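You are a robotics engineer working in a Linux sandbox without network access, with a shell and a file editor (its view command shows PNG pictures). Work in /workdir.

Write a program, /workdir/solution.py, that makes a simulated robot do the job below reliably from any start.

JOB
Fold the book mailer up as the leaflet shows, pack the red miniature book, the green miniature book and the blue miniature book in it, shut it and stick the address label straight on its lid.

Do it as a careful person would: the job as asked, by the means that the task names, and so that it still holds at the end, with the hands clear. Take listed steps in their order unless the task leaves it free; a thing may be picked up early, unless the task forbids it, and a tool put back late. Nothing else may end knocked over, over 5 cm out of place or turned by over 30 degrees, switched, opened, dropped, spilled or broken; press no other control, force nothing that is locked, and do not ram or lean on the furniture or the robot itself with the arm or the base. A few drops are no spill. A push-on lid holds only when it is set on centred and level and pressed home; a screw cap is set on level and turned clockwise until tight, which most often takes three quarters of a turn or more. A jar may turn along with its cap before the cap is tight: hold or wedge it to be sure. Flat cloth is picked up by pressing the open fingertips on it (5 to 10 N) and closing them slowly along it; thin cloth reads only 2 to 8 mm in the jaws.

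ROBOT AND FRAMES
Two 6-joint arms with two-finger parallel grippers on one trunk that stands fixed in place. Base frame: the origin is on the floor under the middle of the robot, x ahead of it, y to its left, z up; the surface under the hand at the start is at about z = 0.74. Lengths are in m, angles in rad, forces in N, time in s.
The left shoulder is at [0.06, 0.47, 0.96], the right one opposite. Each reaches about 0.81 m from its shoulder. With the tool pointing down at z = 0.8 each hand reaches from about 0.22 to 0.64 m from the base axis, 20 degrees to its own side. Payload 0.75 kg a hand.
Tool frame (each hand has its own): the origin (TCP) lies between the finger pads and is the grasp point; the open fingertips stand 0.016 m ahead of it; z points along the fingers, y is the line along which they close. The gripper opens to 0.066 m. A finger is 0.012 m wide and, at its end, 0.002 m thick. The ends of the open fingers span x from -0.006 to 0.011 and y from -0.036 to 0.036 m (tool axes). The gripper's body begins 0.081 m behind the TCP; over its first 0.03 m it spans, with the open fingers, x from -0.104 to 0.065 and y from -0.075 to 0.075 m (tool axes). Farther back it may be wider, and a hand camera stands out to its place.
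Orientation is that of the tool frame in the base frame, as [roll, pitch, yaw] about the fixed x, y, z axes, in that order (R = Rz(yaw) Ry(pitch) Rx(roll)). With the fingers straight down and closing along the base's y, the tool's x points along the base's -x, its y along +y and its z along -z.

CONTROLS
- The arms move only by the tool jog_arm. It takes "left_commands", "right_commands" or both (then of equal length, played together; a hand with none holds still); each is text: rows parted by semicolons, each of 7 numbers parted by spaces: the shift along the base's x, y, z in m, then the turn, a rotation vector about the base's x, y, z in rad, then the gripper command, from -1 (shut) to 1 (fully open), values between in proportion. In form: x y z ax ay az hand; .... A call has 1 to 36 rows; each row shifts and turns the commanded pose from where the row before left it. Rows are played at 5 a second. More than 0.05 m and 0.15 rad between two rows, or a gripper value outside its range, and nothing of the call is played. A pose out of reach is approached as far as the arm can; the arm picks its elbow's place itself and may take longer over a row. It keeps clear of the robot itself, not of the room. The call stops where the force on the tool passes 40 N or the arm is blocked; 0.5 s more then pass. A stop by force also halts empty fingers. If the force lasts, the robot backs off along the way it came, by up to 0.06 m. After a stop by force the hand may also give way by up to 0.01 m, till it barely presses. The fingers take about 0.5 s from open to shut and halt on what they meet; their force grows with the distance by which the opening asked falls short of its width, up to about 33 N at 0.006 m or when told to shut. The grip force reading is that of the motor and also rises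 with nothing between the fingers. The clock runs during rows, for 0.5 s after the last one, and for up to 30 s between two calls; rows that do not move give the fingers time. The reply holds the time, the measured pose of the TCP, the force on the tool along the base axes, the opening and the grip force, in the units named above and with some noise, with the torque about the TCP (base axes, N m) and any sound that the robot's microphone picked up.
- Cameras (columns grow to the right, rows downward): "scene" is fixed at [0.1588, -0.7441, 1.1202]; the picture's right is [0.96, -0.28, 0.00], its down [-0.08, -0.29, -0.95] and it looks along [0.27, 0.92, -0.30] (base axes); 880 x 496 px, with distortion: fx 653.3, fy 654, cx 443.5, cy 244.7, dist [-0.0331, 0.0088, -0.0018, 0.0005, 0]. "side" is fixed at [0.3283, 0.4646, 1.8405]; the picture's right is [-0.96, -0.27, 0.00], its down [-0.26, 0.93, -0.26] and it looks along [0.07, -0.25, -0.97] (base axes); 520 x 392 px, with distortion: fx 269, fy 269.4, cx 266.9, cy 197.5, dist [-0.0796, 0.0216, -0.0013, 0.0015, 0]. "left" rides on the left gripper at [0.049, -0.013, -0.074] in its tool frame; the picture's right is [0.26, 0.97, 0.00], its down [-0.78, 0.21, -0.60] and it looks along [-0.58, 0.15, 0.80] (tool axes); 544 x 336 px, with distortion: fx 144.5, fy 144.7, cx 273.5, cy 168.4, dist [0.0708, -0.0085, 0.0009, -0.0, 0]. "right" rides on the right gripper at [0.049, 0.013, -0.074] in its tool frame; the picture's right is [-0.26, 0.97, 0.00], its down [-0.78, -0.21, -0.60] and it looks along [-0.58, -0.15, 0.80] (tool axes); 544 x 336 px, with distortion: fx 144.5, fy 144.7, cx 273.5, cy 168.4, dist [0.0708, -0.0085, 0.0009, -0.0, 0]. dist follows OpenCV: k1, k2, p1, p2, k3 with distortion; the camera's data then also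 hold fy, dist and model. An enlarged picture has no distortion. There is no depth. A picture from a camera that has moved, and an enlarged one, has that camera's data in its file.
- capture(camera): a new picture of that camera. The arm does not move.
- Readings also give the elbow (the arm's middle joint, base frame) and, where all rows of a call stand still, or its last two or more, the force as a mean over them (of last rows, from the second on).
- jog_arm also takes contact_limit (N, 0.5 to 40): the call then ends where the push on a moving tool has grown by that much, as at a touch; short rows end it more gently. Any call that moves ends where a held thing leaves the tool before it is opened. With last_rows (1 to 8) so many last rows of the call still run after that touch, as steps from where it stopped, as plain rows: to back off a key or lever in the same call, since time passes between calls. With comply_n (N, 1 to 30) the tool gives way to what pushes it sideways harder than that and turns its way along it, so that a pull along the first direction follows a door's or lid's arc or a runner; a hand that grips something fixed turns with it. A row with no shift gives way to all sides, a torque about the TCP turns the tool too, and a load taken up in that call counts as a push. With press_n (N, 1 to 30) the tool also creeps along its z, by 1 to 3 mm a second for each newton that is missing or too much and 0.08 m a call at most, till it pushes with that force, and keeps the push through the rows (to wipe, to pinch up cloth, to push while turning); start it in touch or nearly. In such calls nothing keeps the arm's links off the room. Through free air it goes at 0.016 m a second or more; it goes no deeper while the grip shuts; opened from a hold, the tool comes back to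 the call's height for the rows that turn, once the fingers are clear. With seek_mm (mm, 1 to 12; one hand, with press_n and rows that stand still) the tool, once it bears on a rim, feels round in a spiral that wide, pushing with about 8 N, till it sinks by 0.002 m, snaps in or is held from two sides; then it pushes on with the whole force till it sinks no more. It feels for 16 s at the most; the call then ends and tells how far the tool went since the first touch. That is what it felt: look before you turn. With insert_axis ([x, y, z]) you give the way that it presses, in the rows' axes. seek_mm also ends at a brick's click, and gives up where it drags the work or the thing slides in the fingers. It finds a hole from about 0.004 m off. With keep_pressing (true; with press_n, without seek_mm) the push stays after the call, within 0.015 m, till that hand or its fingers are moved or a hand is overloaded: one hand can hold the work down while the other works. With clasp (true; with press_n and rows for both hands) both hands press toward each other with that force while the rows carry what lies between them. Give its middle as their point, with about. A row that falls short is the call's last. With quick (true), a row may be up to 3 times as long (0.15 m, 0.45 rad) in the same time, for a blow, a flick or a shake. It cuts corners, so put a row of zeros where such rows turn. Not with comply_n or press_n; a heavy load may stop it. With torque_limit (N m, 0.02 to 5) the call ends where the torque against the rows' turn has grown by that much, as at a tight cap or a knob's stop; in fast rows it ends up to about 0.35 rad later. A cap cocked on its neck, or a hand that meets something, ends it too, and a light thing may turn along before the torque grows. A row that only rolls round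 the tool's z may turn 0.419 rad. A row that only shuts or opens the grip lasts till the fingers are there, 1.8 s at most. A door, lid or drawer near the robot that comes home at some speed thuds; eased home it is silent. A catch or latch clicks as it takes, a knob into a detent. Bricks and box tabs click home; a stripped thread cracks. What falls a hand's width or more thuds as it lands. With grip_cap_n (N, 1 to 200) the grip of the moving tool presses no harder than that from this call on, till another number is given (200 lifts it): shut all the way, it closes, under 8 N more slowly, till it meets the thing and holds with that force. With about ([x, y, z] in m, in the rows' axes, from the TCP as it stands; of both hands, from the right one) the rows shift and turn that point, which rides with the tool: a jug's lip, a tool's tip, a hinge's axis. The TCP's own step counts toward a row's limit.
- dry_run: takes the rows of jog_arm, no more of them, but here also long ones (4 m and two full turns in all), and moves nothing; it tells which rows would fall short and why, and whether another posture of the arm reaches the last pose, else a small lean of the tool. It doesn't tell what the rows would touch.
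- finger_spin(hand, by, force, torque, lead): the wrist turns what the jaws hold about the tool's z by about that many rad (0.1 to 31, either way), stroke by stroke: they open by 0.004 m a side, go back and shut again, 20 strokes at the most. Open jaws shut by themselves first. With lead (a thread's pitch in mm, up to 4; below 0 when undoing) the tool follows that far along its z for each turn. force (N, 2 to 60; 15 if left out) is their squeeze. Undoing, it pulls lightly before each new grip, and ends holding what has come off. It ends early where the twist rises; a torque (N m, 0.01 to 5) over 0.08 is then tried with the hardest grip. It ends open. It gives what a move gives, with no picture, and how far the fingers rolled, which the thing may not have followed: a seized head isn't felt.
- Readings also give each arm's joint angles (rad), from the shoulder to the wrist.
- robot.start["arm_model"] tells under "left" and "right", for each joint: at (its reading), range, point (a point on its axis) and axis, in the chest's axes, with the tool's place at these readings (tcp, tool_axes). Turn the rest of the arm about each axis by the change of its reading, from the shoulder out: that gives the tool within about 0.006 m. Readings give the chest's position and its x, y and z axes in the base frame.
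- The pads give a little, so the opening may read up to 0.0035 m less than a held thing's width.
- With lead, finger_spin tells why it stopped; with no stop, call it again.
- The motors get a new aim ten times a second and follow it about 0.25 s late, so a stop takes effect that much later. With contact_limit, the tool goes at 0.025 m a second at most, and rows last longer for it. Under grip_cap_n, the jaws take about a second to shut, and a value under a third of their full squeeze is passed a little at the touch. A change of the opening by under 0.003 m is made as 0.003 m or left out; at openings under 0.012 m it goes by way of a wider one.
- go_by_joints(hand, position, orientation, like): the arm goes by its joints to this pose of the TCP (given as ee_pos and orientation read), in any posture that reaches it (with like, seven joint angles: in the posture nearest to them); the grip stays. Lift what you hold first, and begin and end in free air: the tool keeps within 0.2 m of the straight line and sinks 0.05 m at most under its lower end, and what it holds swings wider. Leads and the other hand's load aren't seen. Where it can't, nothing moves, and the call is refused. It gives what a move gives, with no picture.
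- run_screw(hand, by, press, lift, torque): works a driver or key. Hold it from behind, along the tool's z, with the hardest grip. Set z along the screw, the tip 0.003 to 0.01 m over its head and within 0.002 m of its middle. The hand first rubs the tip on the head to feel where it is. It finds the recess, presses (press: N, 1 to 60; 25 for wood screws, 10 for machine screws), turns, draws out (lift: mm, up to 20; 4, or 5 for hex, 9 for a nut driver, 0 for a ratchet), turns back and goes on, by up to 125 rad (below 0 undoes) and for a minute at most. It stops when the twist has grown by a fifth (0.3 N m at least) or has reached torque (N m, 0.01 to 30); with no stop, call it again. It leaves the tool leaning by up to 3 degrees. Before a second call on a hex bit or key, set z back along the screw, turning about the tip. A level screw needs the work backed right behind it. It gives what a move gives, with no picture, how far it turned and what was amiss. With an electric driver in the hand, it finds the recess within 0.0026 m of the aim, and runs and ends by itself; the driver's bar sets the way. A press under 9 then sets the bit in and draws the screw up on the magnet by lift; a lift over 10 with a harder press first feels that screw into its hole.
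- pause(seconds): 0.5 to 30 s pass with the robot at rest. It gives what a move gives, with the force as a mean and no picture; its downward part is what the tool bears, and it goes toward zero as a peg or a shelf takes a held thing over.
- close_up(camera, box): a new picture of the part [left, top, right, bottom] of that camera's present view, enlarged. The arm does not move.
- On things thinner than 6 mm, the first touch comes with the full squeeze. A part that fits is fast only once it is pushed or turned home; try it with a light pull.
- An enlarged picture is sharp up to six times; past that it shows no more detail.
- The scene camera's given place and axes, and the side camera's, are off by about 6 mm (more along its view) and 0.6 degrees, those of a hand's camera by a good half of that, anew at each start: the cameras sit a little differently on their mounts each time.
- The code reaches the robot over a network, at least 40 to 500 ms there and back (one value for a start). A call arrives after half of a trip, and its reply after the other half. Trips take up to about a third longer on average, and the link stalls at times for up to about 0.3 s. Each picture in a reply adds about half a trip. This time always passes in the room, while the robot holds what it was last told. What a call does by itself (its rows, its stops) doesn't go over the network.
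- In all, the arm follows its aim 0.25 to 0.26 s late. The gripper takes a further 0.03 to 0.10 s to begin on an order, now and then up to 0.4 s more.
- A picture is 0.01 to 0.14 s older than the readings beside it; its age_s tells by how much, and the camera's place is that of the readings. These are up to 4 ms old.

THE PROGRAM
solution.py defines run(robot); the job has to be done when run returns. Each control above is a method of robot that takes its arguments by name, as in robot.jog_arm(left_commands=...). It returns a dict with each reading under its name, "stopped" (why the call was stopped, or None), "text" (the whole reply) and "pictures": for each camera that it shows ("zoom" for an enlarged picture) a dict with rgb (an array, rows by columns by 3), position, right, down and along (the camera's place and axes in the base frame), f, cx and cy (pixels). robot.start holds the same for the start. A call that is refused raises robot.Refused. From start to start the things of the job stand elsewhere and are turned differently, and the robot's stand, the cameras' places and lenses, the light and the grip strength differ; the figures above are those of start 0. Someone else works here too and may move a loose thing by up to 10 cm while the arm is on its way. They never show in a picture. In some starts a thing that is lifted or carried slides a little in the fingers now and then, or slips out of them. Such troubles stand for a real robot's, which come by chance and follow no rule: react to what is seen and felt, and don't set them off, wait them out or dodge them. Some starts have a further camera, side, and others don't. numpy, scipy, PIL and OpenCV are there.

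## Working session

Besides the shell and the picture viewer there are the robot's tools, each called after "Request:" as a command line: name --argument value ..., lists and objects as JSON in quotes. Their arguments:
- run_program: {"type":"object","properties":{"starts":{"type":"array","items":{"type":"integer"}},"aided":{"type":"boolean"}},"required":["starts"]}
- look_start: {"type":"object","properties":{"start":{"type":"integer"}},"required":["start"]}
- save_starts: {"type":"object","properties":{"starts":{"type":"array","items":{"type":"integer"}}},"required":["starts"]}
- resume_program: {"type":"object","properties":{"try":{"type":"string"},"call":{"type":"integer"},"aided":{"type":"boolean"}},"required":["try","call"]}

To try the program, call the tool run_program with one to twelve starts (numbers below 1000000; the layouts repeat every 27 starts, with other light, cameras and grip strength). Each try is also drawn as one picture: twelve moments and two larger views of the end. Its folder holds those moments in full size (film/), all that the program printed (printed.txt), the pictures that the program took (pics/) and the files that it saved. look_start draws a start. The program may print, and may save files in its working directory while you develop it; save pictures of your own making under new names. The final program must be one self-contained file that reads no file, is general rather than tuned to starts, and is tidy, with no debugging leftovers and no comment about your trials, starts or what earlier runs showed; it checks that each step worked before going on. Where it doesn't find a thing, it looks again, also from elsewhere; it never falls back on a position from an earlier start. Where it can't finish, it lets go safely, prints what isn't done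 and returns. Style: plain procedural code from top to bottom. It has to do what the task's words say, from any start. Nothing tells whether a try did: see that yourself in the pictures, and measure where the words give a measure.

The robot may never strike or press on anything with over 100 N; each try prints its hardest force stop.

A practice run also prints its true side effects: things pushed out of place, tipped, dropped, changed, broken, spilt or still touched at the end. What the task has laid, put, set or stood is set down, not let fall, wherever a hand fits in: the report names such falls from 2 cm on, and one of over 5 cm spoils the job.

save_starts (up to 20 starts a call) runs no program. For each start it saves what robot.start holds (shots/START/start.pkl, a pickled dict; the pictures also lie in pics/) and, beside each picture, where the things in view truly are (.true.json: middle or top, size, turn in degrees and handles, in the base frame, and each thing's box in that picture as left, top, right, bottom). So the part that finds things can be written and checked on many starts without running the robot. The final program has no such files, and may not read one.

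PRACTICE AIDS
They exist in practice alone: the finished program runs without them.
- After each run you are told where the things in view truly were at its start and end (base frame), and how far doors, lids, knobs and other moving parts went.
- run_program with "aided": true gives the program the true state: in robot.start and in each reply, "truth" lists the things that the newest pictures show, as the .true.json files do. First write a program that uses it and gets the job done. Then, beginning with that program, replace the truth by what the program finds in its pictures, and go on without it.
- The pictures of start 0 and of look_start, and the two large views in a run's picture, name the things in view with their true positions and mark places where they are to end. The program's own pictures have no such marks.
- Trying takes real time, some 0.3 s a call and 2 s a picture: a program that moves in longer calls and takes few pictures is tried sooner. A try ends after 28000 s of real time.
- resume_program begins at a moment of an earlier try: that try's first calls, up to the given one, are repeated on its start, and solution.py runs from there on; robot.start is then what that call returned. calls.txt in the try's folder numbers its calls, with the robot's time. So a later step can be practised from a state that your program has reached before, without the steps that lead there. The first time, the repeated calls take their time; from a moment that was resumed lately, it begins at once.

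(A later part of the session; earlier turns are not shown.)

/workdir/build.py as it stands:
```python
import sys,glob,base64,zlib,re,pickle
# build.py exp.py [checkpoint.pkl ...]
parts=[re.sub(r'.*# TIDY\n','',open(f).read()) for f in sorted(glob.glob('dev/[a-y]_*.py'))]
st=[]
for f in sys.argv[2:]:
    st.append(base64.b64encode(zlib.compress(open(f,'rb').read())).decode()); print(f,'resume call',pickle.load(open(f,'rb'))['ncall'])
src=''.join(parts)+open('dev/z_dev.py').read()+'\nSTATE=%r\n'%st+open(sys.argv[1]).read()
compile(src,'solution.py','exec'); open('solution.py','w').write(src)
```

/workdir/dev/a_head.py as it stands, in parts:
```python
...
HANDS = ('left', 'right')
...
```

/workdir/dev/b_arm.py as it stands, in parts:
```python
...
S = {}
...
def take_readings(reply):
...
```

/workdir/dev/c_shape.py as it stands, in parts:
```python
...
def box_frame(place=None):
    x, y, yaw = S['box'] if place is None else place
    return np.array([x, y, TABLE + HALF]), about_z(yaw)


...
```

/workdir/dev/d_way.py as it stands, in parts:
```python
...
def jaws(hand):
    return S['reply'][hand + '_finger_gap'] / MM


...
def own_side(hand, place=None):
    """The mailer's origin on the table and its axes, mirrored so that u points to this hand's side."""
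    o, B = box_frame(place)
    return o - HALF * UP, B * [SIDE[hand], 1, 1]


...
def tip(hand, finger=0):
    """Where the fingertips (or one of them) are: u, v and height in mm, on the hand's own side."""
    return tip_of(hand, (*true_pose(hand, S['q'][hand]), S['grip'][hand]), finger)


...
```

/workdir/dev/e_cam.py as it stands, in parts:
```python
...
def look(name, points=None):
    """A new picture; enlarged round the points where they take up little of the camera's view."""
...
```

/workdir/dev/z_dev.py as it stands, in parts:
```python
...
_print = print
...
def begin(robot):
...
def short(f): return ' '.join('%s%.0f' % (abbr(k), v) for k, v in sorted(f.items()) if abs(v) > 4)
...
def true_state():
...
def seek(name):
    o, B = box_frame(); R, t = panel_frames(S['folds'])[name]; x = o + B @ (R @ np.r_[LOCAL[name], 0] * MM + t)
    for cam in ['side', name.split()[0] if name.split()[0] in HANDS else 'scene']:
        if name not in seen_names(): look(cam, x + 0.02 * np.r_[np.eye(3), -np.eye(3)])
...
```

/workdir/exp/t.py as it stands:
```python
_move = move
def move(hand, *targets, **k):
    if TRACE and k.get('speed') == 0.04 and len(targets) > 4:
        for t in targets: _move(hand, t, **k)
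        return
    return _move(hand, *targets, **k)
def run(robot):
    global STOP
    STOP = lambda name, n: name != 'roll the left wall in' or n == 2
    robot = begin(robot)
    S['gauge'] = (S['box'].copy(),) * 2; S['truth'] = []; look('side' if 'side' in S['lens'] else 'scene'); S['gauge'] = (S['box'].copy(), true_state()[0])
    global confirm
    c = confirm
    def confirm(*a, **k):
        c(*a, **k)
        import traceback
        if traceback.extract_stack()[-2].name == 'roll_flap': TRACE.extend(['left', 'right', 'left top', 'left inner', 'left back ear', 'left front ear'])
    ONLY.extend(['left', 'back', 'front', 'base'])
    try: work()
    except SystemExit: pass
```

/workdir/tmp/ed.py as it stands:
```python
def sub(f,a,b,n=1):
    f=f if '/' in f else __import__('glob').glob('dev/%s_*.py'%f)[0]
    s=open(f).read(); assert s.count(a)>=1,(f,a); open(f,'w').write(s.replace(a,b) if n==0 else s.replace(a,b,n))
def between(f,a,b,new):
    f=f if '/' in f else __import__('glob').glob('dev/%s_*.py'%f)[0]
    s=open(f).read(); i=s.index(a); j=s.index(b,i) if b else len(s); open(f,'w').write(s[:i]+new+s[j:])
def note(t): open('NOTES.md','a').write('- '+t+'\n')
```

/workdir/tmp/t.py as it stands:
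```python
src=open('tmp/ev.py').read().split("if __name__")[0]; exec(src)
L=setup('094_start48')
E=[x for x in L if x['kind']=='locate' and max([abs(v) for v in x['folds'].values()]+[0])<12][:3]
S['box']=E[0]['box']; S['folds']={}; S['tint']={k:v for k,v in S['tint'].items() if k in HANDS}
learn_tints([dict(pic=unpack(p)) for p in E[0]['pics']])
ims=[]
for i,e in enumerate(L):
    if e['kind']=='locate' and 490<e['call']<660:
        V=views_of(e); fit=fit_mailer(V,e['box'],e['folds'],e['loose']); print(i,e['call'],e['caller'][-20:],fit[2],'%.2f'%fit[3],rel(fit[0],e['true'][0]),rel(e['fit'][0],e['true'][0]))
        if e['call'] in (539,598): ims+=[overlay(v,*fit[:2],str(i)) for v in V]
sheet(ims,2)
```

```bash
cd /workdir; sed -n 210,252p runs/126_start166/calls.txt | cut -c1-150; sed -n 214,240p runs/126_start167/calls.txt | cut -c1-120; grep -n "def limit_grip" -A12 dev/*.py; grep -n "^def press\b" -A14 dev/*.py;  grep -n "^def move\b" -A10 dev/*.py; grep -n "^def steady_front" -A32 dev/*.py
```

```text
210 425.2 s capture
211 431.2 s jog_arm
212 431.6 s capture
213 432.3 s capture
214 435.1 s jog_arm
215 440.2 s jog_arm
216 441.3 s jog_arm
217 443.0 s jog_arm
218 444.1 s jog_arm
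219 446.4 s jog_arm
220 448.1 s jog_arm
221 449.8 s jog_arm
222 451.2 s jog_arm
223 452.4 s jog_arm
224 454.9 s jog_arm
225 456.1 s jog_arm
226 457.8 s jog_arm
227 458.9 s jog_arm
228 461.4 s jog_arm
229 462.5 s jog_arm
230 464.2 s jog_arm
231 465.3 s jog_arm
232 468.0 s jog_arm
233 469.1 s jog_arm
234 471.1 s jog_arm
235 472.7 s jog_arm
236 475.4 s jog_arm
237 477.1 s jog_arm
238 479.0 s jog_arm
239 480.7 s jog_arm
240 482.2 s jog_arm
241 484.1 s jog_arm
242 485.8 s jog_arm
243 487.1 s jog_arm
244 488.8 s jog_arm
245 491.0 s jog_arm
246 495.0 s jog_arm
247 497.1 s jog_arm
248 498.6 s jog_arm
249 505.1 s jog_arm
250 505.5 s close_up
251 506.1 s capture
252 516.1 s jog_arm
214 396.5 s jog_arm
215 396.8 s capture
216 397.2 s capture
217 399.8 s jog_arm
218 404.7 s jog_arm
219 406.2 s jog_arm
220 407.2 s jog_arm
221 408.8 s jog_arm
222 410.2 s jog_arm
223 412.5 s jog_arm
224 414.1 s jog_arm
225 415.0 s jog_arm
226 416.4 s jog_arm
227 417.4 s jog_arm
228 419.8 s jog_arm
229 420.8 s jog_arm
230 422.4 s jog_arm
231 423.3 s jog_arm
232 425.7 s jog_arm
233 426.7 s jog_arm
234 428.3 s jog_arm
235 429.3 s jog_arm
236 431.9 s jog_arm
237 432.8 s jog_arm
238 434.6 s jog_arm
239 435.6 s jog_arm
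240 438.2 s jog_arm
dev/d_way.py:123:def limit_grip(hand, force):
dev/d_way.py-124-    if S['cap'][hand] != force:
dev/d_way.py-125-        play({hand: [(S['aim'][hand], S['grip'][hand], S['push'][hand])]}, grip_cap_n=force)
dev/d_way.py-126-        S['cap'][hand] = force
dev/d_way.py-127-
dev/d_way.py-128-
dev/d_way.py-129-def drawn_back(target, by):
dev/d_way.py-130-    """A pose drawn back along the fingers by so many mm."""
dev/d_way.py-131-    return target[0] - by * MM * target[1][:, 2], target[1], target[2], FREE
dev/d_way.py-132-
dev/d_way.py-133-
dev/d_way.py-134-def aimed(hand):
dev/d_way.py-135-    return (*true_pose(hand, S['aim'][hand]), S['grip'][hand], FREE)
dev/d_way.py:101:def press(hand, *poses, **pace):
dev/d_way.py-102-    """Lead a hand through poses that press on something; a stop by force only shows that it presses, and is returned."""
dev/d_way.py-103-    return play({hand: glide(hand, poses, **pace)})
dev/d_way.py-104-
dev/d_way.py-105-
dev/d_way.py-106-def lag(hand, target):
dev/d_way.py-107-    return target[0] - true_pose(hand, S['q'][hand])[0]
dev/d_way.py-108-
dev/d_way.py-109-
dev/d_way.py-110-def creep(hand, poses, ahead=FREE):
dev/d_way.py-111-    """Lead a loaded hand through poses one by one, aiming ahead by what it lags; returns how far ahead that is at the end."""
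dev/d_way.py-112-    for target in poses:
dev/d_way.py-113-        move(hand, (target[0] + ahead, *target[1:]), speed=0.05)
dev/d_way.py-114-        ahead = ahead + 0.8 * lag(hand, target)
dev/d_way.py-115-        ahead /= max(1, np.linalg.norm(ahead) / (20 * MM))
dev/d_way.py:94:def move(hand, *poses, **pace):
dev/d_way.py-95-    """Lead a hand in straight lines through poses."""
dev/d_way.py-96-    stopped = play({hand: glide(hand, poses, **pace)})
dev/d_way.py-97-    if stopped:
dev/d_way.py-98-        raise Trouble(stopped)
dev/d_way.py-99-
dev/d_way.py-100-
dev/d_way.py-101-def press(hand, *poses, **pace):
dev/d_way.py-102-    """Lead a hand through poses that press on something; a stop by force only shows that it presses, and is returned."""
dev/d_way.py-103-    return play({hand: glide(hand, poses, **pace)})
dev/d_way.py-104-
dev/i_place.py:130:def steady_front(hand):
dev/i_place.py-131-    """Pinch the front wall upright and press the mailer onto the table with it."""
dev/i_place.py-132-    if S['pinch'].get(hand) == pinch_place(hand):
dev/i_place.py-133-        return
dev/i_place.py-134-    park(OTHER[hand])
dev/i_place.py-135-    if hand in S['pinch']:
dev/i_place.py-136-        let_go(hand)
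dev/i_place.py-137-
dev/i_place.py-138-    def over(height):
dev/i_place.py-139-        return on_front(hand, height, 0, 44, swung('front', fold('front'), (0, -114, 0))[0][1])
dev/i_place.py-140-
dev/i_place.py-141-    go({hand: over(90)}, True)
dev/i_place.py-142-    confirm()
dev/i_place.py-143-    move(hand, over(85), over(55), on_front(hand, gap=44), speed=0.08)
dev/i_place.py-144-    move(hand, *[on_front(hand, gap=gap) for gap in (25, 8, 0, 0, 0)], on_front(hand, force=10))
dev/i_place.py-145-    if jaws(hand) < 1.2:
dev/i_place.py-146-        raise Trouble('the front wall is not between the fingers')
dev/i_place.py-147-    S['pinch'][hand] = pinch_place(hand)
dev/i_place.py-148-    expect({'front': PINCHED_AT})
dev/i_place.py-149-
dev/i_place.py-150-
dev/i_place.py-151-def carry(hand, target):
dev/i_place.py-152-    """Draw the mailer to another place by its pinched front wall."""
dev/i_place.py-153-    start, idle = S['box'], OTHER[hand]
dev/i_place.py-154-    steady_front(hand)
dev/i_place.py-155-    go({idle: parked(idle, max(start, target, key=lambda place: -SIDE[idle] * place[1]))})
dev/i_place.py-156-    move(hand, *[on_front(hand, 37, place=start + part * (target - start)) for part in np.linspace(0, 1, 6)],
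dev/i_place.py-157-         on_front(hand, place=target), on_front(hand, force=10, place=target), speed=0.08)
dev/i_place.py-158-    S['box'] = target
dev/i_place.py-159-    park(idle)
dev/i_place.py-160-
dev/i_place.py-161-
dev/i_place.py-162-def on_flap(hand, height, force=0, place=None):
```

```bash
cd /workdir; cp exp/t.py exp/t_roll.py; cat > exp/peek.py <<'EOF'
def run(robot):
    robot = begin(robot)
    take_readings(robot.start)
    S['gauge'] = (S['box'].copy(),) * 2
    S['truth'] = []
    for c in ['left', 'right', 'left top', 'left inner', 'left back ear', 'left front ear']: look(c) if c in S['lens'] else seek(c)
    box, folds = true_state(); o, B = box_frame(); d = B.T @ (box_frame(box)[0] - o) * 1000
    _print('box %.0f,%.0f,%.1f' % (d[0], d[1], np.degrees(box[2] - S['box'][2])), short(folds),
          *['| %s %s g%.1f F%s' % (h[0], tip(h).round().astype(int).tolist(), jaws(h), (own_side(h)[1].T @ S['reply'][h + '_wrist_force']).round().astype(int).tolist()) for h in HANDS])
EOF
python3 build.py exp/peek.py runs/126_start166/ck_210.pkl
```

```text
runs/126_start166/ck_210.pkl resume call 210
```

Request:
resume_program --try "126_start166" --call 215 --aided true

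```text
start 166: the program ran to its end; ended at 442 s after 2 calls; force stops 0; side effects: parcel front is still touched; parcel left side is still touched; parcel left inner is still touched; picture: runs/129_start166/film.png
truly, at the start (base frame, m): book mailer middle [0.381, -0.025, 0.741], turned -89.0 degrees; miniature book middle [0.544, 0.475, 0.76], turned -153.0 degrees; book mailer inside top [0.385, -0.025, 0.743], turned -89.0 degrees; miniature book middle [0.597, 0.381, 0.76], turned -150.0 degrees; miniature book middle [0.651, 0.287, 0.76], turned -147.0 degrees; address label middle [0.383, -0.333, 0.815], turned -123.0 degrees; book mailer front wall middle [0.298, -0.027, 0.741], turned to 0.0 degrees (shut 90.0, open 0.0); book mailer right front ear middle [0.302, -0.149, 0.741], turned to -0.0 degrees (shut 90.0, open 0.0); book mailer right outer wall middle [0.384, -0.16, 0.741], turned to -0.0 degrees (shut 90.0, open 0.0); book mailer back wall middle [0.464, -0.024, 0.741], turned to -0.0 degrees (shut 90.0, open 0.0); book mailer right wall top middle [0.384, -0.195, 0.741], turned to -0.0 degrees (shut 90.0, open 0.0); book mailer right back ear middle [0.465, -0.146, 0.741], turned to 0.0 degrees (shut 90.0, open 0.0); book mailer left front ear middle [0.297, 0.096, 0.741], turned to -0.0 degrees (shut 90.0, open 0.0); book mailer left outer wall middle [0.379, 0.11, 0.741], turned to -0.0 degrees (shut 90.0, open 0.0); book mailer left inner wall middle [0.378, 0.179, 0.741], turned to -0.0 degrees (shut 90.0, open 0.0); book mailer right inner wall middle [0.385, -0.229, 0.741], turned to -0.0 degrees (shut 90.0, open 0.0)
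truly, at the end (base frame, m): book mailer middle [0.404, -0.003, 0.742], turned -92.0 degrees; miniature book middle [0.544, 0.475, 0.76], turned -153.0 degrees; book mailer inside top [0.408, -0.003, 0.743], turned -92.0 degrees; miniature book middle [0.597, 0.381, 0.76], turned -150.0 degrees; miniature book middle [0.651, 0.287, 0.76], turned -147.0 degrees; address label middle [0.383, -0.333, 0.815], turned -123.0 degrees; book mailer left front ear middle [0.378, 0.099, 0.773], turned to 89.6 degrees (shut 90.0, open 0.0); book mailer left inner wall middle [0.407, 0.082, 0.779], turned to 84.0 degrees (shut 90.0, open 0.0); book mailer left outer wall middle [0.408, 0.101, 0.773], turned to 88.8 degrees (shut 90.0, open 0.0); book mailer left wall top middle [0.408, 0.099, 0.806], turned to 71.6 degrees (shut 90.0, open 0.0); book mailer left back ear middle [0.436, 0.095, 0.771], turned to 92.1 degrees (shut 90.0, open 0.0); book mailer right front ear middle [0.332, -0.117, 0.771], turned to -39.0 degrees (shut 90.0, open 0.0); book mailer front wall middle [0.351, -0.001, 0.773], turned to 87.5 degrees (shut 90.0, open 0.0); book mailer right outer wall middle [0.398, -0.138, 0.742], turned to 0.2 degrees (shut 90.0, open 0.0); book mailer left lid wing middle [0.466, 0.109, 0.854], turned to -11.0 degrees (shut 90.0, open 0.0); book mailer back wall middle [0.455, -0.005, 0.773], turned to 91.3 degrees (shut 90.0, open 0.0)
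truly, parts that move: book mailer front wall turns from 90 (shut) to 0 (open) degrees: 0 at the start, 0 to 87.5 on the way, 87.5 at the end; book mailer right front ear turns from 90 (shut) to 0 (open) degrees: -0 at the start, -39 to -0 on the way, -39 at the end; book mailer right outer wall turns from 90 (shut) to 0 (open) degrees: -0 at the start, -0 to 0.2 on the way, 0.2 at the end; book mailer back wall turns from 90 (shut) to 0 (open) degrees: -0 at the start, -0 to 91.5 on the way, 91.3 at the end; book mailer right wall top turns from 90 (shut) to 0 (open) degrees: -0 at the start, -0 to 0.1 on the way, 0.1 at the end; book mailer right back ear turns from 90 (shut) to 0 (open) degrees: 0 at the start, -35.2 to 0 on the way, -35.2 at the end; book mailer left front ear turns from 90 (shut) to 0 (open) degrees: -0 at the start, -0 to 101.2 on the way, 89.6 at the end; book mailer left outer wall turns from 90 (shut) to 0 (open) degrees: -0 at the start, -0 to 88.9 on the way, 88.8 at the end
box -1,-1,-0.7 B91 F88 LBE92 LFE90 LI84 LO89 LT72 LW-11 L-5 RBE-38 RFE-39 RW-13 | l [93, -15, 30] g26.7 F[-7, 7, 1] | r [52, -52, 32] g1.9 F[1, -1, 16]
```

Request:
resume_program --try "126_start166" --call 217 --aided true

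```text
start 166: the program ran to its end; ended at 446 s after 4 calls; force stops 0; side effects: parcel front is still touched; parcel left side is still touched; parcel left inner is still touched; picture: runs/130_start166/film.png
truly, at the start (base frame, m): book mailer middle [0.381, -0.025, 0.741], turned -89.0 degrees; miniature book middle [0.544, 0.475, 0.76], turned -153.0 degrees; book mailer inside top [0.385, -0.025, 0.743], turned -89.0 degrees; miniature book middle [0.597, 0.381, 0.76], turned -150.0 degrees; miniature book middle [0.651, 0.287, 0.76], turned -147.0 degrees; address label middle [0.383, -0.333, 0.815], turned -123.0 degrees; book mailer front wall middle [0.298, -0.027, 0.741], turned to 0.0 degrees (shut 90.0, open 0.0); book mailer right front ear middle [0.302, -0.149, 0.741], turned to -0.0 degrees (shut 90.0, open 0.0); book mailer right outer wall middle [0.384, -0.16, 0.741], turned to -0.0 degrees (shut 90.0, open 0.0); book mailer back wall middle [0.464, -0.024, 0.741], turned to -0.0 degrees (shut 90.0, open 0.0); book mailer right wall top middle [0.384, -0.195, 0.741], turned to -0.0 degrees (shut 90.0, open 0.0); book mailer right back ear middle [0.465, -0.146, 0.741], turned to 0.0 degrees (shut 90.0, open 0.0); book mailer left front ear middle [0.297, 0.096, 0.741], turned to -0.0 degrees (shut 90.0, open 0.0); book mailer left outer wall middle [0.379, 0.11, 0.741], turned to -0.0 degrees (shut 90.0, open 0.0); book mailer left inner wall middle [0.378, 0.179, 0.741], turned to -0.0 degrees (shut 90.0, open 0.0); book mailer right inner wall middle [0.385, -0.229, 0.741], turned to -0.0 degrees (shut 90.0, open 0.0)
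truly, at the end (base frame, m): book mailer middle [0.404, -0.003, 0.741], turned -93.0 degrees; miniature book middle [0.544, 0.475, 0.76], turned -153.0 degrees; book mailer inside top [0.408, -0.003, 0.743], turned -93.0 degrees; miniature book middle [0.597, 0.381, 0.76], turned -150.0 degrees; miniature book middle [0.651, 0.287, 0.76], turned -147.0 degrees; address label middle [0.383, -0.333, 0.815], turned -123.0 degrees; book mailer left outer wall middle [0.409, 0.1, 0.773], turned to 90.4 degrees (shut 90.0, open 0.0); book mailer left inner wall middle [0.409, 0.093, 0.776], turned to 111.4 degrees (shut 90.0, open 0.0); book mailer left wall top middle [0.409, 0.096, 0.806], turned to 68.6 degrees (shut 90.0, open 0.0); book mailer right front ear middle [0.332, -0.117, 0.771], turned to -39.0 degrees (shut 90.0, open 0.0); book mailer front wall middle [0.352, -0.001, 0.773], turned to 87.4 degrees (shut 90.0, open 0.0); book mailer right outer wall middle [0.398, -0.138, 0.742], turned to 0.2 degrees (shut 90.0, open 0.0); book mailer left lid wing middle [0.468, 0.109, 0.854], turned to -11.0 degrees (shut 90.0, open 0.0); book mailer back wall middle [0.455, -0.006, 0.773], turned to 91.2 degrees (shut 90.0, open 0.0); book mailer right wall top middle [0.396, -0.173, 0.742], turned to 0.1 degrees (shut 90.0, open 0.0); book mailer right back ear middle [0.463, -0.124, 0.772], turned to -35.2 degrees (shut 90.0, open 0.0)
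truly, parts that move: book mailer front wall turns from 90 (shut) to 0 (open) degrees: 0 at the start, 0 to 87.5 on the way, 87.4 at the end; book mailer right front ear turns from 90 (shut) to 0 (open) degrees: -0 at the start, -39 to -0 on the way, -39 at the end; book mailer right outer wall turns from 90 (shut) to 0 (open) degrees: -0 at the start, -0 to 0.2 on the way, 0.2 at the end; book mailer back wall turns from 90 (shut) to 0 (open) degrees: -0 at the start, -0 to 91.3 on the way, 91.2 at the end; book mailer right wall top turns from 90 (shut) to 0 (open) degrees: -0 at the start, -0 to 0.1 on the way, 0.1 at the end; book mailer right back ear turns from 90 (shut) to 0 (open) degrees: 0 at the start, -35.2 to 0 on the way, -35.2 at the end; book mailer left front ear turns from 90 (shut) to 0 (open) degrees: -0 at the start, -0 to -0 on the way, -0 at the end; book mailer left outer wall turns from 90 (shut) to 0 (open) degrees: -0 at the start, -0 to 90.4 on the way, 90.4 at the end
box -1,-1,-0.7 B91 F87 LBE90 LFE98 LI107 LO90 LT69 LW-11 L-4 RBE-38 RFE-39 RW-13 | l [97, -19, 14] g15.5 F[-1, 2, 2] | r [52, -52, 32] g1.9 F[2, -1, 16]
```

Request:
resume_program --try "126_start166" --call 220 --aided true

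```text
start 166: the program ran to its end; ended at 451 s after 4 calls; force stops 0; side effects: parcel front is still touched; parcel left side is still touched; parcel left inner is still touched; picture: runs/131_start166/film.png
truly, at the start (base frame, m): book mailer middle [0.381, -0.025, 0.741], turned -89.0 degrees; miniature book middle [0.544, 0.475, 0.76], turned -153.0 degrees; book mailer inside top [0.385, -0.025, 0.743], turned -89.0 degrees; miniature book middle [0.597, 0.381, 0.76], turned -150.0 degrees; miniature book middle [0.651, 0.287, 0.76], turned -147.0 degrees; address label middle [0.383, -0.333, 0.815], turned -123.0 degrees; book mailer front wall middle [0.298, -0.027, 0.741], turned to 0.0 degrees (shut 90.0, open 0.0); book mailer right front ear middle [0.302, -0.149, 0.741], turned to -0.0 degrees (shut 90.0, open 0.0); book mailer right outer wall middle [0.384, -0.16, 0.741], turned to -0.0 degrees (shut 90.0, open 0.0); book mailer back wall middle [0.464, -0.024, 0.741], turned to -0.0 degrees (shut 90.0, open 0.0); book mailer right wall top middle [0.384, -0.195, 0.741], turned to -0.0 degrees (shut 90.0, open 0.0); book mailer right back ear middle [0.465, -0.146, 0.741], turned to 0.0 degrees (shut 90.0, open 0.0); book mailer left front ear middle [0.297, 0.096, 0.741], turned to -0.0 degrees (shut 90.0, open 0.0); book mailer left outer wall middle [0.379, 0.11, 0.741], turned to -0.0 degrees (shut 90.0, open 0.0); book mailer left inner wall middle [0.378, 0.179, 0.741], turned to -0.0 degrees (shut 90.0, open 0.0); book mailer right inner wall middle [0.385, -0.229, 0.741], turned to -0.0 degrees (shut 90.0, open 0.0)
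truly, at the end (base frame, m): book mailer middle [0.403, -0.001, 0.743], turned -92.0 degrees; miniature book middle [0.544, 0.475, 0.76], turned -153.0 degrees; book mailer inside top [0.407, -0.001, 0.745], turned -92.0 degrees; miniature book middle [0.597, 0.381, 0.76], turned -150.0 degrees; miniature book middle [0.651, 0.287, 0.76], turned -147.0 degrees; address label middle [0.383, -0.333, 0.815], turned -123.0 degrees; book mailer left outer wall middle [0.405, 0.102, 0.776], turned to 90.3 degrees (shut 90.0, open 0.0); book mailer left inner wall middle [0.405, 0.096, 0.78], turned to 118.0 degrees (shut 90.0, open 0.0); book mailer left wall top middle [0.404, 0.099, 0.809], turned to 61.7 degrees (shut 90.0, open 0.0); book mailer right front ear middle [0.332, -0.116, 0.77], turned to -39.0 degrees (shut 90.0, open 0.0); book mailer front wall middle [0.349, 0.001, 0.774], turned to 87.5 degrees (shut 90.0, open 0.0); book mailer right outer wall middle [0.399, -0.136, 0.743], turned to 0.6 degrees (shut 90.0, open 0.0); book mailer left lid wing middle [0.462, 0.111, 0.858], turned to -11.0 degrees (shut 90.0, open 0.0); book mailer back wall middle [0.453, -0.002, 0.776], turned to 91.1 degrees (shut 90.0, open 0.0); book mailer right wall top middle [0.398, -0.171, 0.743], turned to 0.1 degrees (shut 90.0, open 0.0); book mailer right back ear middle [0.463, -0.121, 0.774], turned to -35.2 degrees (shut 90.0, open 0.0)
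truly, parts that move: book mailer front wall turns from 90 (shut) to 0 (open) degrees: 0 at the start, 0 to 87.5 on the way, 87.5 at the end; book mailer right front ear turns from 90 (shut) to 0 (open) degrees: -0 at the start, -39 to -0 on the way, -39 at the end; book mailer right outer wall turns from 90 (shut) to 0 (open) degrees: -0 at the start, -0 to 0.6 on the way, 0.6 at the end; book mailer back wall turns from 90 (shut) to 0 (open) degrees: -0 at the start, -0 to 91.3 on the way, 91.1 at the end; book mailer right wall top turns from 90 (shut) to 0 (open) degrees: -0 at the start, -0 to 0.1 on the way, 0.1 at the end; book mailer right back ear turns from 90 (shut) to 0 (open) degrees: 0 at the start, -35.2 to 0 on the way, -35.2 at the end; book mailer left front ear turns from 90 (shut) to 0 (open) degrees: -0 at the start, -0 to -0 on the way, -0 at the end; book mailer left outer wall turns from 90 (shut) to 0 (open) degrees: -0 at the start, -0 to 90.4 on the way, 90.3 at the end
box -3,-3,0.3 B91 F88 LBE90 LFE98 LI118 LO90 LT62 LW-11 RBE-38 RFE-39 RW-13 | l [102, -22, 17] g8.1 F[10, -9, 0] | r [51, -54, 33] g1.9 F[2, 0, 16]
```

```bash
cd /workdir; python3 - <<'EOF'
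exec(open('tmp/ed.py').read())
note("run126: 166/167 left roll fails: B=92 (strong crease + ear release) -> top strip lands on back wall's top corner at 72. Hinges have friction band +-5.5deg; plan: push back wall to 87 after back ear. exp/t_roll.py, exp/peek.py trace")
EOF
sed -i 's/STOP = lambda name, n: .*/STOP = lambda name, n: name != "roll the left wall in" or n == 2/' exp/t_roll.py; cat dev/y_run.py; python3 build.py exp/t_roll.py runs/126_start166/ck_251.pkl
```

```text
# ---------------------------------------------------------------- the job

TRIES = 5
NEAREST_WALL = 0.62


def next_step():
    """What is to be done next, by how the mailer was last seen: a name, a function and its arguments."""
    if not any(fold(hand + part) > 25 for hand in HANDS for part in (' back ear', ' front ear', ' outer')):
        if fold('back') < 22:
            return 'raise the back wall', raise_back
        if fold('front') < 60:
            return 'raise the front wall', raise_front
        if fold('back') < 58 or S['pressed']['back'] < 3 and not back_creased():
            return 'crease the back wall', crease_back
    for hand in HANDS:
        if wall_closed(hand):
            continue
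        if S['pressed'][hand] or fold(hand + ' outer') > 40 or fold(hand + ' inner') > 35:
            return 'roll the %s wall in' % hand, roll_flap, hand
        if -6 < fold(hand + ' wing') < 30:
            return 'bend the %s wing back' % hand, bend_wing, hand
        for wall in ('back', 'front'):
            if fold('%s %s ear' % (hand, wall)) < 78:
                return 'fold the %s %s ear in' % (hand, wall), fold_ear, hand, wall
        return 'raise the %s wall' % hand, raise_flap, hand
    for colour in COLOURS:
        if colour not in S['packed']:
            return 'pack the %s book' % colour, pack_book, colour
    if fold('lid') < 18:
        for hand in HANDS:
            if fold(hand + ' wing') < 80:
                return 'fold the %s wing in' % hand, fold_wing, hand
        return 'shut the lid', close_lid
    if fold('lid') < 60:
        return 'open the half-shut lid', open_lid
    if not lid_shut():
        return 'press the lid home', press_home
    if not S['labelled']:
        return 'stick the label on', stick_label
    return None


def put_back(hand):
    """Set what a hand carries down where it was taken from."""
    if hand in S['held']:
        p, R, gap, _ = S['held'].pop(hand)
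        P, Q = aimed(hand)[:2]
        move(hand, (np.r_[P[:2], max(P[2], TABLE + 0.11)], Q, gap, FREE), speed=0.06)
        go({hand: (p + 45 * MM * UP, R)})
        press(hand, (p, R, gap, FREE))


def back_off(hand):
    """From wherever a hand is: set its load down, open it a little if it pinches, draw it back, and wait beside the mailer."""
    pinching = jaws(hand) > 1.2 and S['grip'][hand] < (jaws(hand) + 2) * MM or hand in S['held']
    gap = min(jaws(hand) + 22, OPEN / MM) if pinching else S['grip'][hand] / MM
    for action in (lambda: put_back(hand), lambda: let_go(hand, gap, 0), lambda: limit_grip(hand, FULL_GRIP), lambda: withdraw(hand, 60),
                   lambda: S['load'].update({hand: NO_LOAD}), lambda: S['pinch'].pop(hand, None), lambda: park(hand)):
        try:
            action()
        except (Trouble, S['robot'].Refused) as trouble:
            print('the %s hand, backing off: %s' % (hand, trouble))


def stand_back():
    """Take both hands off the work, the one that holds it down last."""
    for hand in sorted(HANDS, key=lambda hand: (hand in S['pinch'], np.linalg.norm(S['push'][hand]))):
        if np.linalg.norm(parked(hand)[0] - aimed(hand)[0]) > 25 * MM:
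            back_off(hand)


def look_afresh():
    """Find the mailer's place and every crease that may have changed, from higher up and with all cameras if need be."""
    sides = [hand + part for hand in HANDS if not wall_closed(hand) for part in (' outer', ' back ear', ' front ear')]
    loose = ['base'] + ['back', 'front'] * (len(sides) == 6) + (sides or ['lid', 'left wing', 'right wing'])
    for height in (230, 200):
        try:
            return locate(*loose)
        except Trouble:
            go({hand: pose(hand, (230, -20, height), pointing(180, 15), 66) for hand in HANDS})
            S['box'], S['folds'] = search_mailer(views_of(S['lens']), S['box'], S['folds'], loose)[:2]
    return locate(*loose)


def start_job(robot):
    S.clear()
    S.update(things={}, folds={}, swept=set(), packed={}, pressed=dict(left=0, right=0, back=0, lid=0), labelled=False,
             wall=NEAREST_WALL, doubted=NOWHERE)
    start_arms(robot)
    start_cameras(robot.start)
    survey()
    set_gauge()  # DEV
    S['nearest'] = S['box'][0] - 0.05
    find_label()
    find_books(COLOURS)
    note_board()


def work():
    """Do step after step, each a few times if need be, till the job is done."""
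    tries = {}
    while next_step():
        name, step, *arguments = next_step()
        tries[name] = tries.get(name, 0) + 1
        if tries[name] > TRIES:
            raise Trouble('could not ' + name)
        announce(name, tries[name])  # DEV
        print(name)  # TIDY
        try:
            step(*arguments)
            S['doubted'] = NOWHERE
        except (Trouble, S['robot'].Refused) as trouble:
            print('trying to %s: %s' % (name, trouble))
            stand_back()
            look_afresh()


def not_done():
    """What is left of the job, in words."""
    parts = [('fold the mailer up', all(map(wall_closed, HANDS))), *[('pack the %s book' % colour, colour in S['packed']) for colour in COLOURS],
             ('shut the lid', lid_shut()), ('stick the label on', S['labelled'])]
    return ', '.join(part for part, done in parts if not done)


def run(robot):
    try:
        start_job(robot)
        work()
        print('done: the mailer is folded, packed, shut and labelled')
    except Exception as trouble:
        print('giving up:', trouble)
        if 'nearest' in S:
            stand_back()
        print('not done:', not_done())
runs/126_start166/ck_251.pkl resume call 251
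```

Request:
resume_program --try "126_start166" --call 251 --aided true

```text
start 166: the program ran to its end; ended at 764 s after 304 calls; force stops 0; side effects: none; picture: runs/132_start166/film.png
truly, at the start (base frame, m): book mailer middle [0.381, -0.025, 0.741], turned -89.0 degrees; miniature book middle [0.544, 0.475, 0.76], turned -153.0 degrees; book mailer inside top [0.385, -0.025, 0.743], turned -89.0 degrees; miniature book middle [0.597, 0.381, 0.76], turned -150.0 degrees; miniature book middle [0.651, 0.287, 0.76], turned -147.0 degrees; address label middle [0.383, -0.333, 0.815], turned -123.0 degrees; book mailer front wall middle [0.298, -0.027, 0.741], turned to 0.0 degrees (shut 90.0, open 0.0); book mailer right front ear middle [0.302, -0.149, 0.741], turned to -0.0 degrees (shut 90.0, open 0.0); book mailer right outer wall middle [0.384, -0.16, 0.741], turned to -0.0 degrees (shut 90.0, open 0.0); book mailer back wall middle [0.464, -0.024, 0.741], turned to -0.0 degrees (shut 90.0, open 0.0); book mailer right wall top middle [0.384, -0.195, 0.741], turned to -0.0 degrees (shut 90.0, open 0.0); book mailer right back ear middle [0.465, -0.146, 0.741], turned to 0.0 degrees (shut 90.0, open 0.0); book mailer left front ear middle [0.297, 0.096, 0.741], turned to -0.0 degrees (shut 90.0, open 0.0); book mailer left outer wall middle [0.379, 0.11, 0.741], turned to -0.0 degrees (shut 90.0, open 0.0); book mailer left inner wall middle [0.378, 0.179, 0.741], turned to -0.0 degrees (shut 90.0, open 0.0); book mailer right inner wall middle [0.385, -0.229, 0.741], turned to -0.0 degrees (shut 90.0, open 0.0)
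truly, at the end (base frame, m): book mailer middle [0.356, -0.02, 0.741], turned -89.0 degrees; miniature book middle [0.544, 0.475, 0.76], turned -153.0 degrees; book mailer inside top [0.36, -0.02, 0.743], turned -89.0 degrees; miniature book middle [0.597, 0.381, 0.76], turned -150.0 degrees; miniature book middle [0.651, 0.287, 0.76], turned -147.0 degrees; address label middle [0.383, -0.333, 0.815], turned -123.0 degrees; book mailer left lid wing middle [0.414, 0.095, 0.854], turned to -11.1 degrees (shut 90.0, open 0.0); book mailer right lid wing middle [0.419, -0.134, 0.854], turned to -17.5 degrees (shut 90.0, open 0.0); book mailer left wall top middle [0.355, 0.123, 0.794], turned to 39.9 degrees (shut 90.0, open 0.0); book mailer left inner wall middle [0.355, 0.093, 0.807], turned to 71.6 degrees (shut 90.0, open 0.0); book mailer left outer wall middle [0.355, 0.103, 0.766], turned to 51.0 degrees (shut 90.0, open 0.0); book mailer left front ear middle [0.325, 0.079, 0.773], turned to 92.4 degrees (shut 90.0, open 0.0); book mailer right inner wall middle [0.358, -0.224, 0.743], turned to -0.0 degrees (shut 90.0, open 0.0); book mailer right front ear middle [0.29, -0.138, 0.771], turned to -39.0 degrees (shut 90.0, open 0.0); book mailer right wall top middle [0.357, -0.19, 0.742], turned to 0.1 degrees (shut 90.0, open 0.0); book mailer left back ear middle [0.384, 0.08, 0.771], turned to 89.3 degrees (shut 90.0, open 0.0)
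truly, parts that move: book mailer front wall turns from 90 (shut) to 0 (open) degrees: 0 at the start, 0 to 91.4 on the way, 87.2 at the end; book mailer right front ear turns from 90 (shut) to 0 (open) degrees: -0 at the start, -39 to -0 on the way, -39 at the end; book mailer right outer wall turns from 90 (shut) to 0 (open) degrees: -0 at the start, -0 to 3.4 on the way, 0.8 at the end; book mailer back wall turns from 90 (shut) to 0 (open) degrees: -0 at the start, -0 to 91.1 on the way, 90.4 at the end; book mailer right wall top turns from 90 (shut) to 0 (open) degrees: -0 at the start, -0 to 0.1 on the way, 0.1 at the end; book mailer right back ear turns from 90 (shut) to 0 (open) degrees: 0 at the start, -35.2 to 0 on the way, -35.2 at the end; book mailer left front ear turns from 90 (shut) to 0 (open) degrees: -0 at the start, -0 to 92.4 on the way, 92.4 at the end; book mailer left outer wall turns from 90 (shut) to 0 (open) degrees: -0 at the start, -0 to 90.4 on the way, 51 at the end
```

```bash
cd /workdir; cat runs/132_start166/out.txt | grep -v misfit | cut -c1-200
```

```text
>> roll the left wall in [252, 506s] 401,2,-91 B89 F88 LBE90 LFE90 LI45 LO69 LT50 LW-14 RBE-37 RFE-38 RW-13
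   plan roll_stances left 18 [360. -20. -90.]
    ~ 255 g/carry/steady_front/c/c m[0,0,0] n144 s0.63  | e[0,0,0] 
    ~ 262 roll_flap/bring m[4,0,1] n160 s0.57 tilt1 | e[3,1,0] 
   plan roll_stances left 18 None
    ~ 265 roll_flap/c/c m[0,-1,0] n85 s0.69  | e[4,0,0] LO=50(+19) LT=40(+11) LI=70(-25)
  266 roll_flap:1776 box -3,-0,-0 B91 F87 LBE89 LFE90 LI70 LO62 LT40 | l [104, -22, 63] g65.7 F[8, -6, 2]
  271 roll_flap:1777 box -4,-0,-0 B91 F87 LBE90 LFE90 LI70 LO84 LT40 | l [83, -20, 66] g65.7 F[9, -6, 2]
  278 roll_flap:1777 box -4,-0,-0 B91 F87 LBE90 LFE90 LI71 LO86 LT40 | l [86, -20, 50] g49.3 F[10, -6, 3]
  285 roll_flap:1777 box -4,-0,-0 B91 F87 LBE90 LFE90 LI80 LO90 LT46 | l [85, -19, 40] g43.7 F[9, -5, 4]
  292 roll_flap:1777 box -3,0,-0 B91 F87 LBE90 LFE90 LI89 LO90 LT50 | l [87, -18, 32] g39.4 F[12, -6, 2]
  299 roll_flap:1777 box -2,1,-1 B91 F88 LBE90 LFE90 LI96 LO90 LT53 | l [90, -18, 28] g32.9 F[13, -6, 3]
  306 roll_flap:1777 box -1,2,-2 B91 F87 LBE90 LFE90 LI104 LO89 LT57 | l [93, -19, 21] g27.3 F[-13, 8, -5]
  313 squeeze_wall:1757 box -1,3,-2 B91 F87 LBE90 LFE90 LI103 LO89 LT57 | l [93, -19, 22] g27.3 F[-11, 7, -4]
  320 squeeze_wall:1758 box -1,3,-2 B91 F87 LBE90 LFE90 LI117 LO90 LT62 | l [99, -21, 10] g13.3 F[5, -3, 1]
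  327 squeeze_wall:1760 box -1,3,-2 B91 F87 LBE90 LFE90 LI117 LO90 LT62 | l [100, -19, 10] g8.7 F[11, -6, 0]
  334 squeeze_wall:1761 box -4,-1,0 B91 F87 LBE90 LFE90 LI120 LO90 LT60 | l [102, -27, 11] g9.0 F[-15, 10, -12]
   squeezed 9.0
  341 squeeze_wall:1765 box -4,1,-1 B91 F87 LBE90 LFE90 LI118 LO90 LT61 | l [103, -24, 16] g8.1 F[11, -8, -2]
   stroke 8
  348 roll_flap:1784 box -3,1,-1 B91 F87 LBE90 LFE90 LI118 LO90 LT61 | l [102, -23, 17] g9.0 F[12, -8, -1]
  355 roll_flap:1785 box -4,1,-1 B91 F88 LBE90 LFE90 LI118 LO90 LT61 | l [103, -24, 18] g9.0 F[-10, 7, -13]
  362 roll_flap:1786 box -3,0,-1 B91 F88 LBE90 LFE90 LI119 LO90 LT61 | l [103, -23, 19] g8.7 F[-9, 7, -12]
  369 roll_flap:1787 box -3,1,-1 B91 F86 LBE90 LFE90 LI115 LO90 LT65 | l [102, -22, 6] g9.3 F[2, 0, 14]
   stroke 12
  376 roll_flap:1784 box -3,1,-1 B91 F86 LBE90 LFE90 LI114 LO90 LT66 | l [102, -23, 4] g9.3 F[-1, 1, 10]
  383 roll_flap:1785 box -4,-3,-0 B91 F91 LBE90 LFE90 LI116 LO90 LT64 | l [103, -26, 17] g9.3 F[-2, 1, -8]
  390 roll_flap:1786 box -3,-2,-0 B91 F91 LBE90 LFE90 LI116 LO90 LT64 | l [103, -23, 19] g8.7 F[-5, 3, -6]
  397 roll_flap:1787 box -3,1,-1 B91 F86 LBE90 LFE90 LI112 LO90 LT68 | l [102, -22, 4] g9.0 F[-6, 4, 17]
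   stroke 16
  404 roll_flap:1784 box -3,1,-1 B91 F86 LBE90 LFE90 LI112 LO90 LT68 | l [102, -22, 2] g9.3 F[-2, 2, 14]
  411 roll_flap:1785 box -4,-3,-0 B91 F91 LBE90 LFE90 LI114 LO90 LT66 | l [104, -26, 16] g9.3 F[0, 0, -8]
  418 roll_flap:1786 box -4,-3,-0 B91 F91 LBE90 LFE90 LI114 LO90 LT66 | l [103, -23, 19] g8.7 F[-4, 4, -5]
  425 roll_flap:1787 box -3,0,-1 B91 F87 LBE90 LFE90 LI109 LO90 LT71 | l [102, -23, 4] g9.0 F[-2, 1, 22]
   stroke 16
  432 roll_flap:1784 box -3,0,-1 B91 F86 LBE90 LFE90 LI110 LO90 LT70 | l [102, -23, 2] g9.3 F[-7, 6, 20]
  439 roll_flap:1785 box -4,-4,0 B91 F91 LBE90 LFE90 LI113 LO90 LT66 | l [104, -26, 16] g9.3 F[-2, 1, -14]
  446 roll_flap:1786 box -4,-4,-0 B91 F91 LBE90 LFE90 LI114 LO90 LT66 | l [104, -24, 18] g8.7 F[-2, 1, -12]
  453 roll_flap:1787 box -4,-1,-0 B90 F87 LBE90 LFE90 LI112 LO90 LT68 | l [102, -24, 3] g9.0 F[1, -1, 21]
  460 roll_flap:1788 box -4,-1,-0 B90 F87 LBE90 LFE90 LI112 LO90 LT68 | l [103, -24, 2] g8.7 F[4, -3, 22]
  467 roll_flap:1789 box -4,-3,0 B90 F89 LBE90 LFE90 LI113 LO90 LT67 | l [103, -26, 5] g8.7 F[-13, 8, -14]
  474 roll_flap:1791 box -5,-3,0 B90 F89 LBE90 LFE90 LI113 LO90 LT67 | l [104, -27, 6] g8.1 F[-10, 5, -14]
  481 roll_flap:1792 box -5,-3,0 B90 F87 LBE90 LFE90 LI112 LO90 LT60 | l [104, -23, 12] g26.4 F[-13, 8, -6]
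  488 roll_flap:1793 box -5,-3,0 B90 F87 LBE90 LFE90 LI72 LO52 LT40 | l [105, -19, 77] g26.4 F[-1, 0, -6]
  495 roll_flap:1794 box -5,-3,0 B90 F87 LBE90 LFE90 LI73 LO52 LT40 | l [106, -18, 71] g0.0 F[-2, 0, 4]
  502 roll_flap:1795 box -5,-3,0 B90 F87 LBE89 LFE90 LI74 LO51 LT40 | l [105, -22, 69] g0.0 F[0, 0, 2]
  508 roll_flap:1796 box -5,-3,0 B90 F87 LBE89 LFE90 LI78 LO51 LT42 | l [103, -24, 64] g0.0 F[3, -1, 25]
   top pressed 103.43514850221517 [103.5 -23.8  64.4]
  514 roll_flap:1800 box -5,-3,0 B90 F87 LBE89 LFE90 LI72 LO51 LT40 | l [102, -24, 103] g0.0 F[-1, 1, -6]
  520 park:1249 box -4,-3,0 B90 F87 LBE90 LFE90 LI90 LO90 LT90 | l [204, -20, 186] g66.0 F[-7, 9, -1]
  531 park:1247 box -4,-3,0 B90 F87 LBE90 LFE90 LI90 LO90 LT90 | r [48, -55, 31] g40.0 F[-1, 0, 0]
  542 park:1247 box -4,-3,0 B90 F87 LBE90 LFE90 LI90 LO51 LT40 | r [72, -55, 90] g40.0 F[-8, 6, -6]
  551 park:1249 box -4,-2,0 B91 F87 LBE89 LFE92 LI72 LO51 LT40 | r [204, -22, 186] g66.0 F[-1, 2, -6]
    ~ 555 roll_flap m[-5,-3,0] n318 s0.62 B89 LO71 LT50 LI45 | e[0,-1,0] LO=51(+20) LI=72(-27)
>> roll the left wall in #2 [555, 761s] 356,-19,-89 B89 F88 LBE90 LFE90 LI45 LO71 LT50 LW-14 RBE-36 RFE-38 RW-12
```

```bash
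cd /workdir; grep -n "^def confirm" -A16 dev/*.py | cut -d- -f3-; grep -n "^def locate" -A40 dev/g_find.py | cut -d- -f2-; for d in runs/109_start* runs/104_start*; do grep -A8 '>> fold the left back ear in' $d/out.txt | awk '/pinch_flap\/c/{a=$0; getline; print a "  >>" $0; exit}' | sed 's/  */ /g; s/fold_ear//g; s/.pinch_flap//; s/n[0-9]* s0\.[0-9]*//g' | cut -c1-170; done
```

```text
dev/i_place.py:41:def confirm(*loose):
    """Look again just before touching the mailer. A doubt is not raised twice where a look from afar has settled it."""
    place = S['box']
    try:
        if locate(*loose, untouched=True) > 20 * MM:
            raise Trouble('the mailer has been moved')
    except Trouble:
        S['doubted'] = place
        raise


def parked(hand, place=None):
    for u, v in [(205, -20), (205, -60), (235, -80), (260, -120), (300, -150)]:
        target = pose(hand, (u, v, 185), pointing(180, 23, 0), 66, place=place)
        if ease(hand, *target[:2]) > 0:
            break
    return target
 ~ 254 /c m[1,1,1]  | e[2,0,0] >> ~ 260  m[-1,-1,0]  LBE88 B88 | e[1,0,0] LW=-13(-7)
 ~ 191 /c m[-1,-1,0]  | e[1,-1,0] >> ~ 197  m[-2,1,1]  LBE90 B93 | e[0,1,0] LW=-10(-6)
 ~ 193 /c m[0,0,0]  | e[0,-1,0] >> ~ 199  m[-2,1,1]  LBE97 B91 | e[0,0,0] 
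 ~ 214 /c m[0,-1,0]  | e[2,0,0] >> ~ 220  m[-2,1,1]  LBE88 B93 | e[1,1,0] LW=-10(-6)
 ~ 247 /c m[0,0,0]  | e[0,-1,0] >> ~ 253  m[0,1,1]  LBE98 B91 | e[1,1,0] LW=-10(-7)
 ~ 169 /c m[0,1,0]  | e[1,0,0] >> ~ 175  m[0,2,0]  LBE94 B91 | e[1,1,0] 
 ~ 192 /c m[-1,0,0]  | e[1,0,0] >> ~ 198  m[-1,1,0]  LBE97 B91 | e[1,2,1] LW=-11(-6)
 ~ 182 /c m[-2,-1,0]  | e[0,0,0] >> ~ 188  m[-1,0,0]  LBE96 B93 | e[0,0,0] 
 ~ 171 /c m[1,2,0]  | e[0,0,0] >> ~ 177  m[0,1,0]  LBE97 B93 | e[0,1,0] 
 ~ 205 /c m[0,1,0]  | e[0,-1,0] >> ~ 211  m[0,0,0]  LBE97 B91 | e[0,0,0] 
 ~ 171 /c m[2,0,0]  | e[2,1,0] >> ~ 177  m[-2,-1,0]  LBE95 B95 | e[0,0,0] LW=-11(-7)
 ~ 183 /c m[-1,0,0]  | e[1,0,0] >> ~ 189  m[-2,-1,0]  LBE88 B93 | e[0,0,0] 
 ~ 213 /c m[1,0,0]  | e[1,0,0] >> ~ 219  m[-1,0,0]  LBE96 B89 | e[1,1,0] 
 ~ 171 /c m[2,-1,0]  | e[0,0,0] >> ~ 177  m[-1,0,0]  LBE87 B92 | e[0,0,0] 
 ~ 194 /c m[-1,0,0]  | e[0,0,0] >> ~ 200  m[-1,1,0]  LBE96 B91 | e[0,1,0] 
 ~ 197 /c m[-1,-1,0]  | e[0,-1,0] >> ~ 203  m[0,0,1]  LBE96 B92 | e[0,1,0] LW=-24(+7)
 ~ 194 /c m[1,0,0]  | e[2,0,0] LW=-18(+7) >> ~ 200  m[-1,1,0]  LBE90 B93 | e[1,1,0] 
 ~ 186 /c m[1,-1,0]  | e[0,0,0] >> ~ 192  m[-1,-1,0]  LBE96 B92 | e[-1,0,0] LW=-10(-7)
 ~ 197 /c m[0,0,0]  | e[1,-1,0] >> ~ 203  m[-2,0,1]  LBE95 B90 | e[0,0,0] LW=-11(-6)
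 ~ 214 /c m[0,-1,0]  | e[2,-1,0] >> ~ 220  m[-2,0,1]  LBE96 B94 | e[0,0,0] LW=-11(-6)
 ~ 196 /c m[0,-1,0]  | e[2,0,0] >> ~ 202  m[-2,1,1]  LBE94 B92 | e[1,0,0] 
 ~ 201 /c m[-1,-1,0]  | e[1,0,0] >> ~ 207  m[-1,-2,0]  LBE89 B92 | e[0,-1,0] LW=-11(-8)
 ~ 245 /c m[0,-1,0]  | e[1,-1,0] >> ~ 251  m[-1,0,0]  LBE95 B94 | e[0,0,0] 
 ~ 193 /c m[-1,0,0]  | e[1,-1,0] >> ~ 199  m[0,0,0]  LBE92 B91 | e[2,0,0] LW=-11(-7)
```

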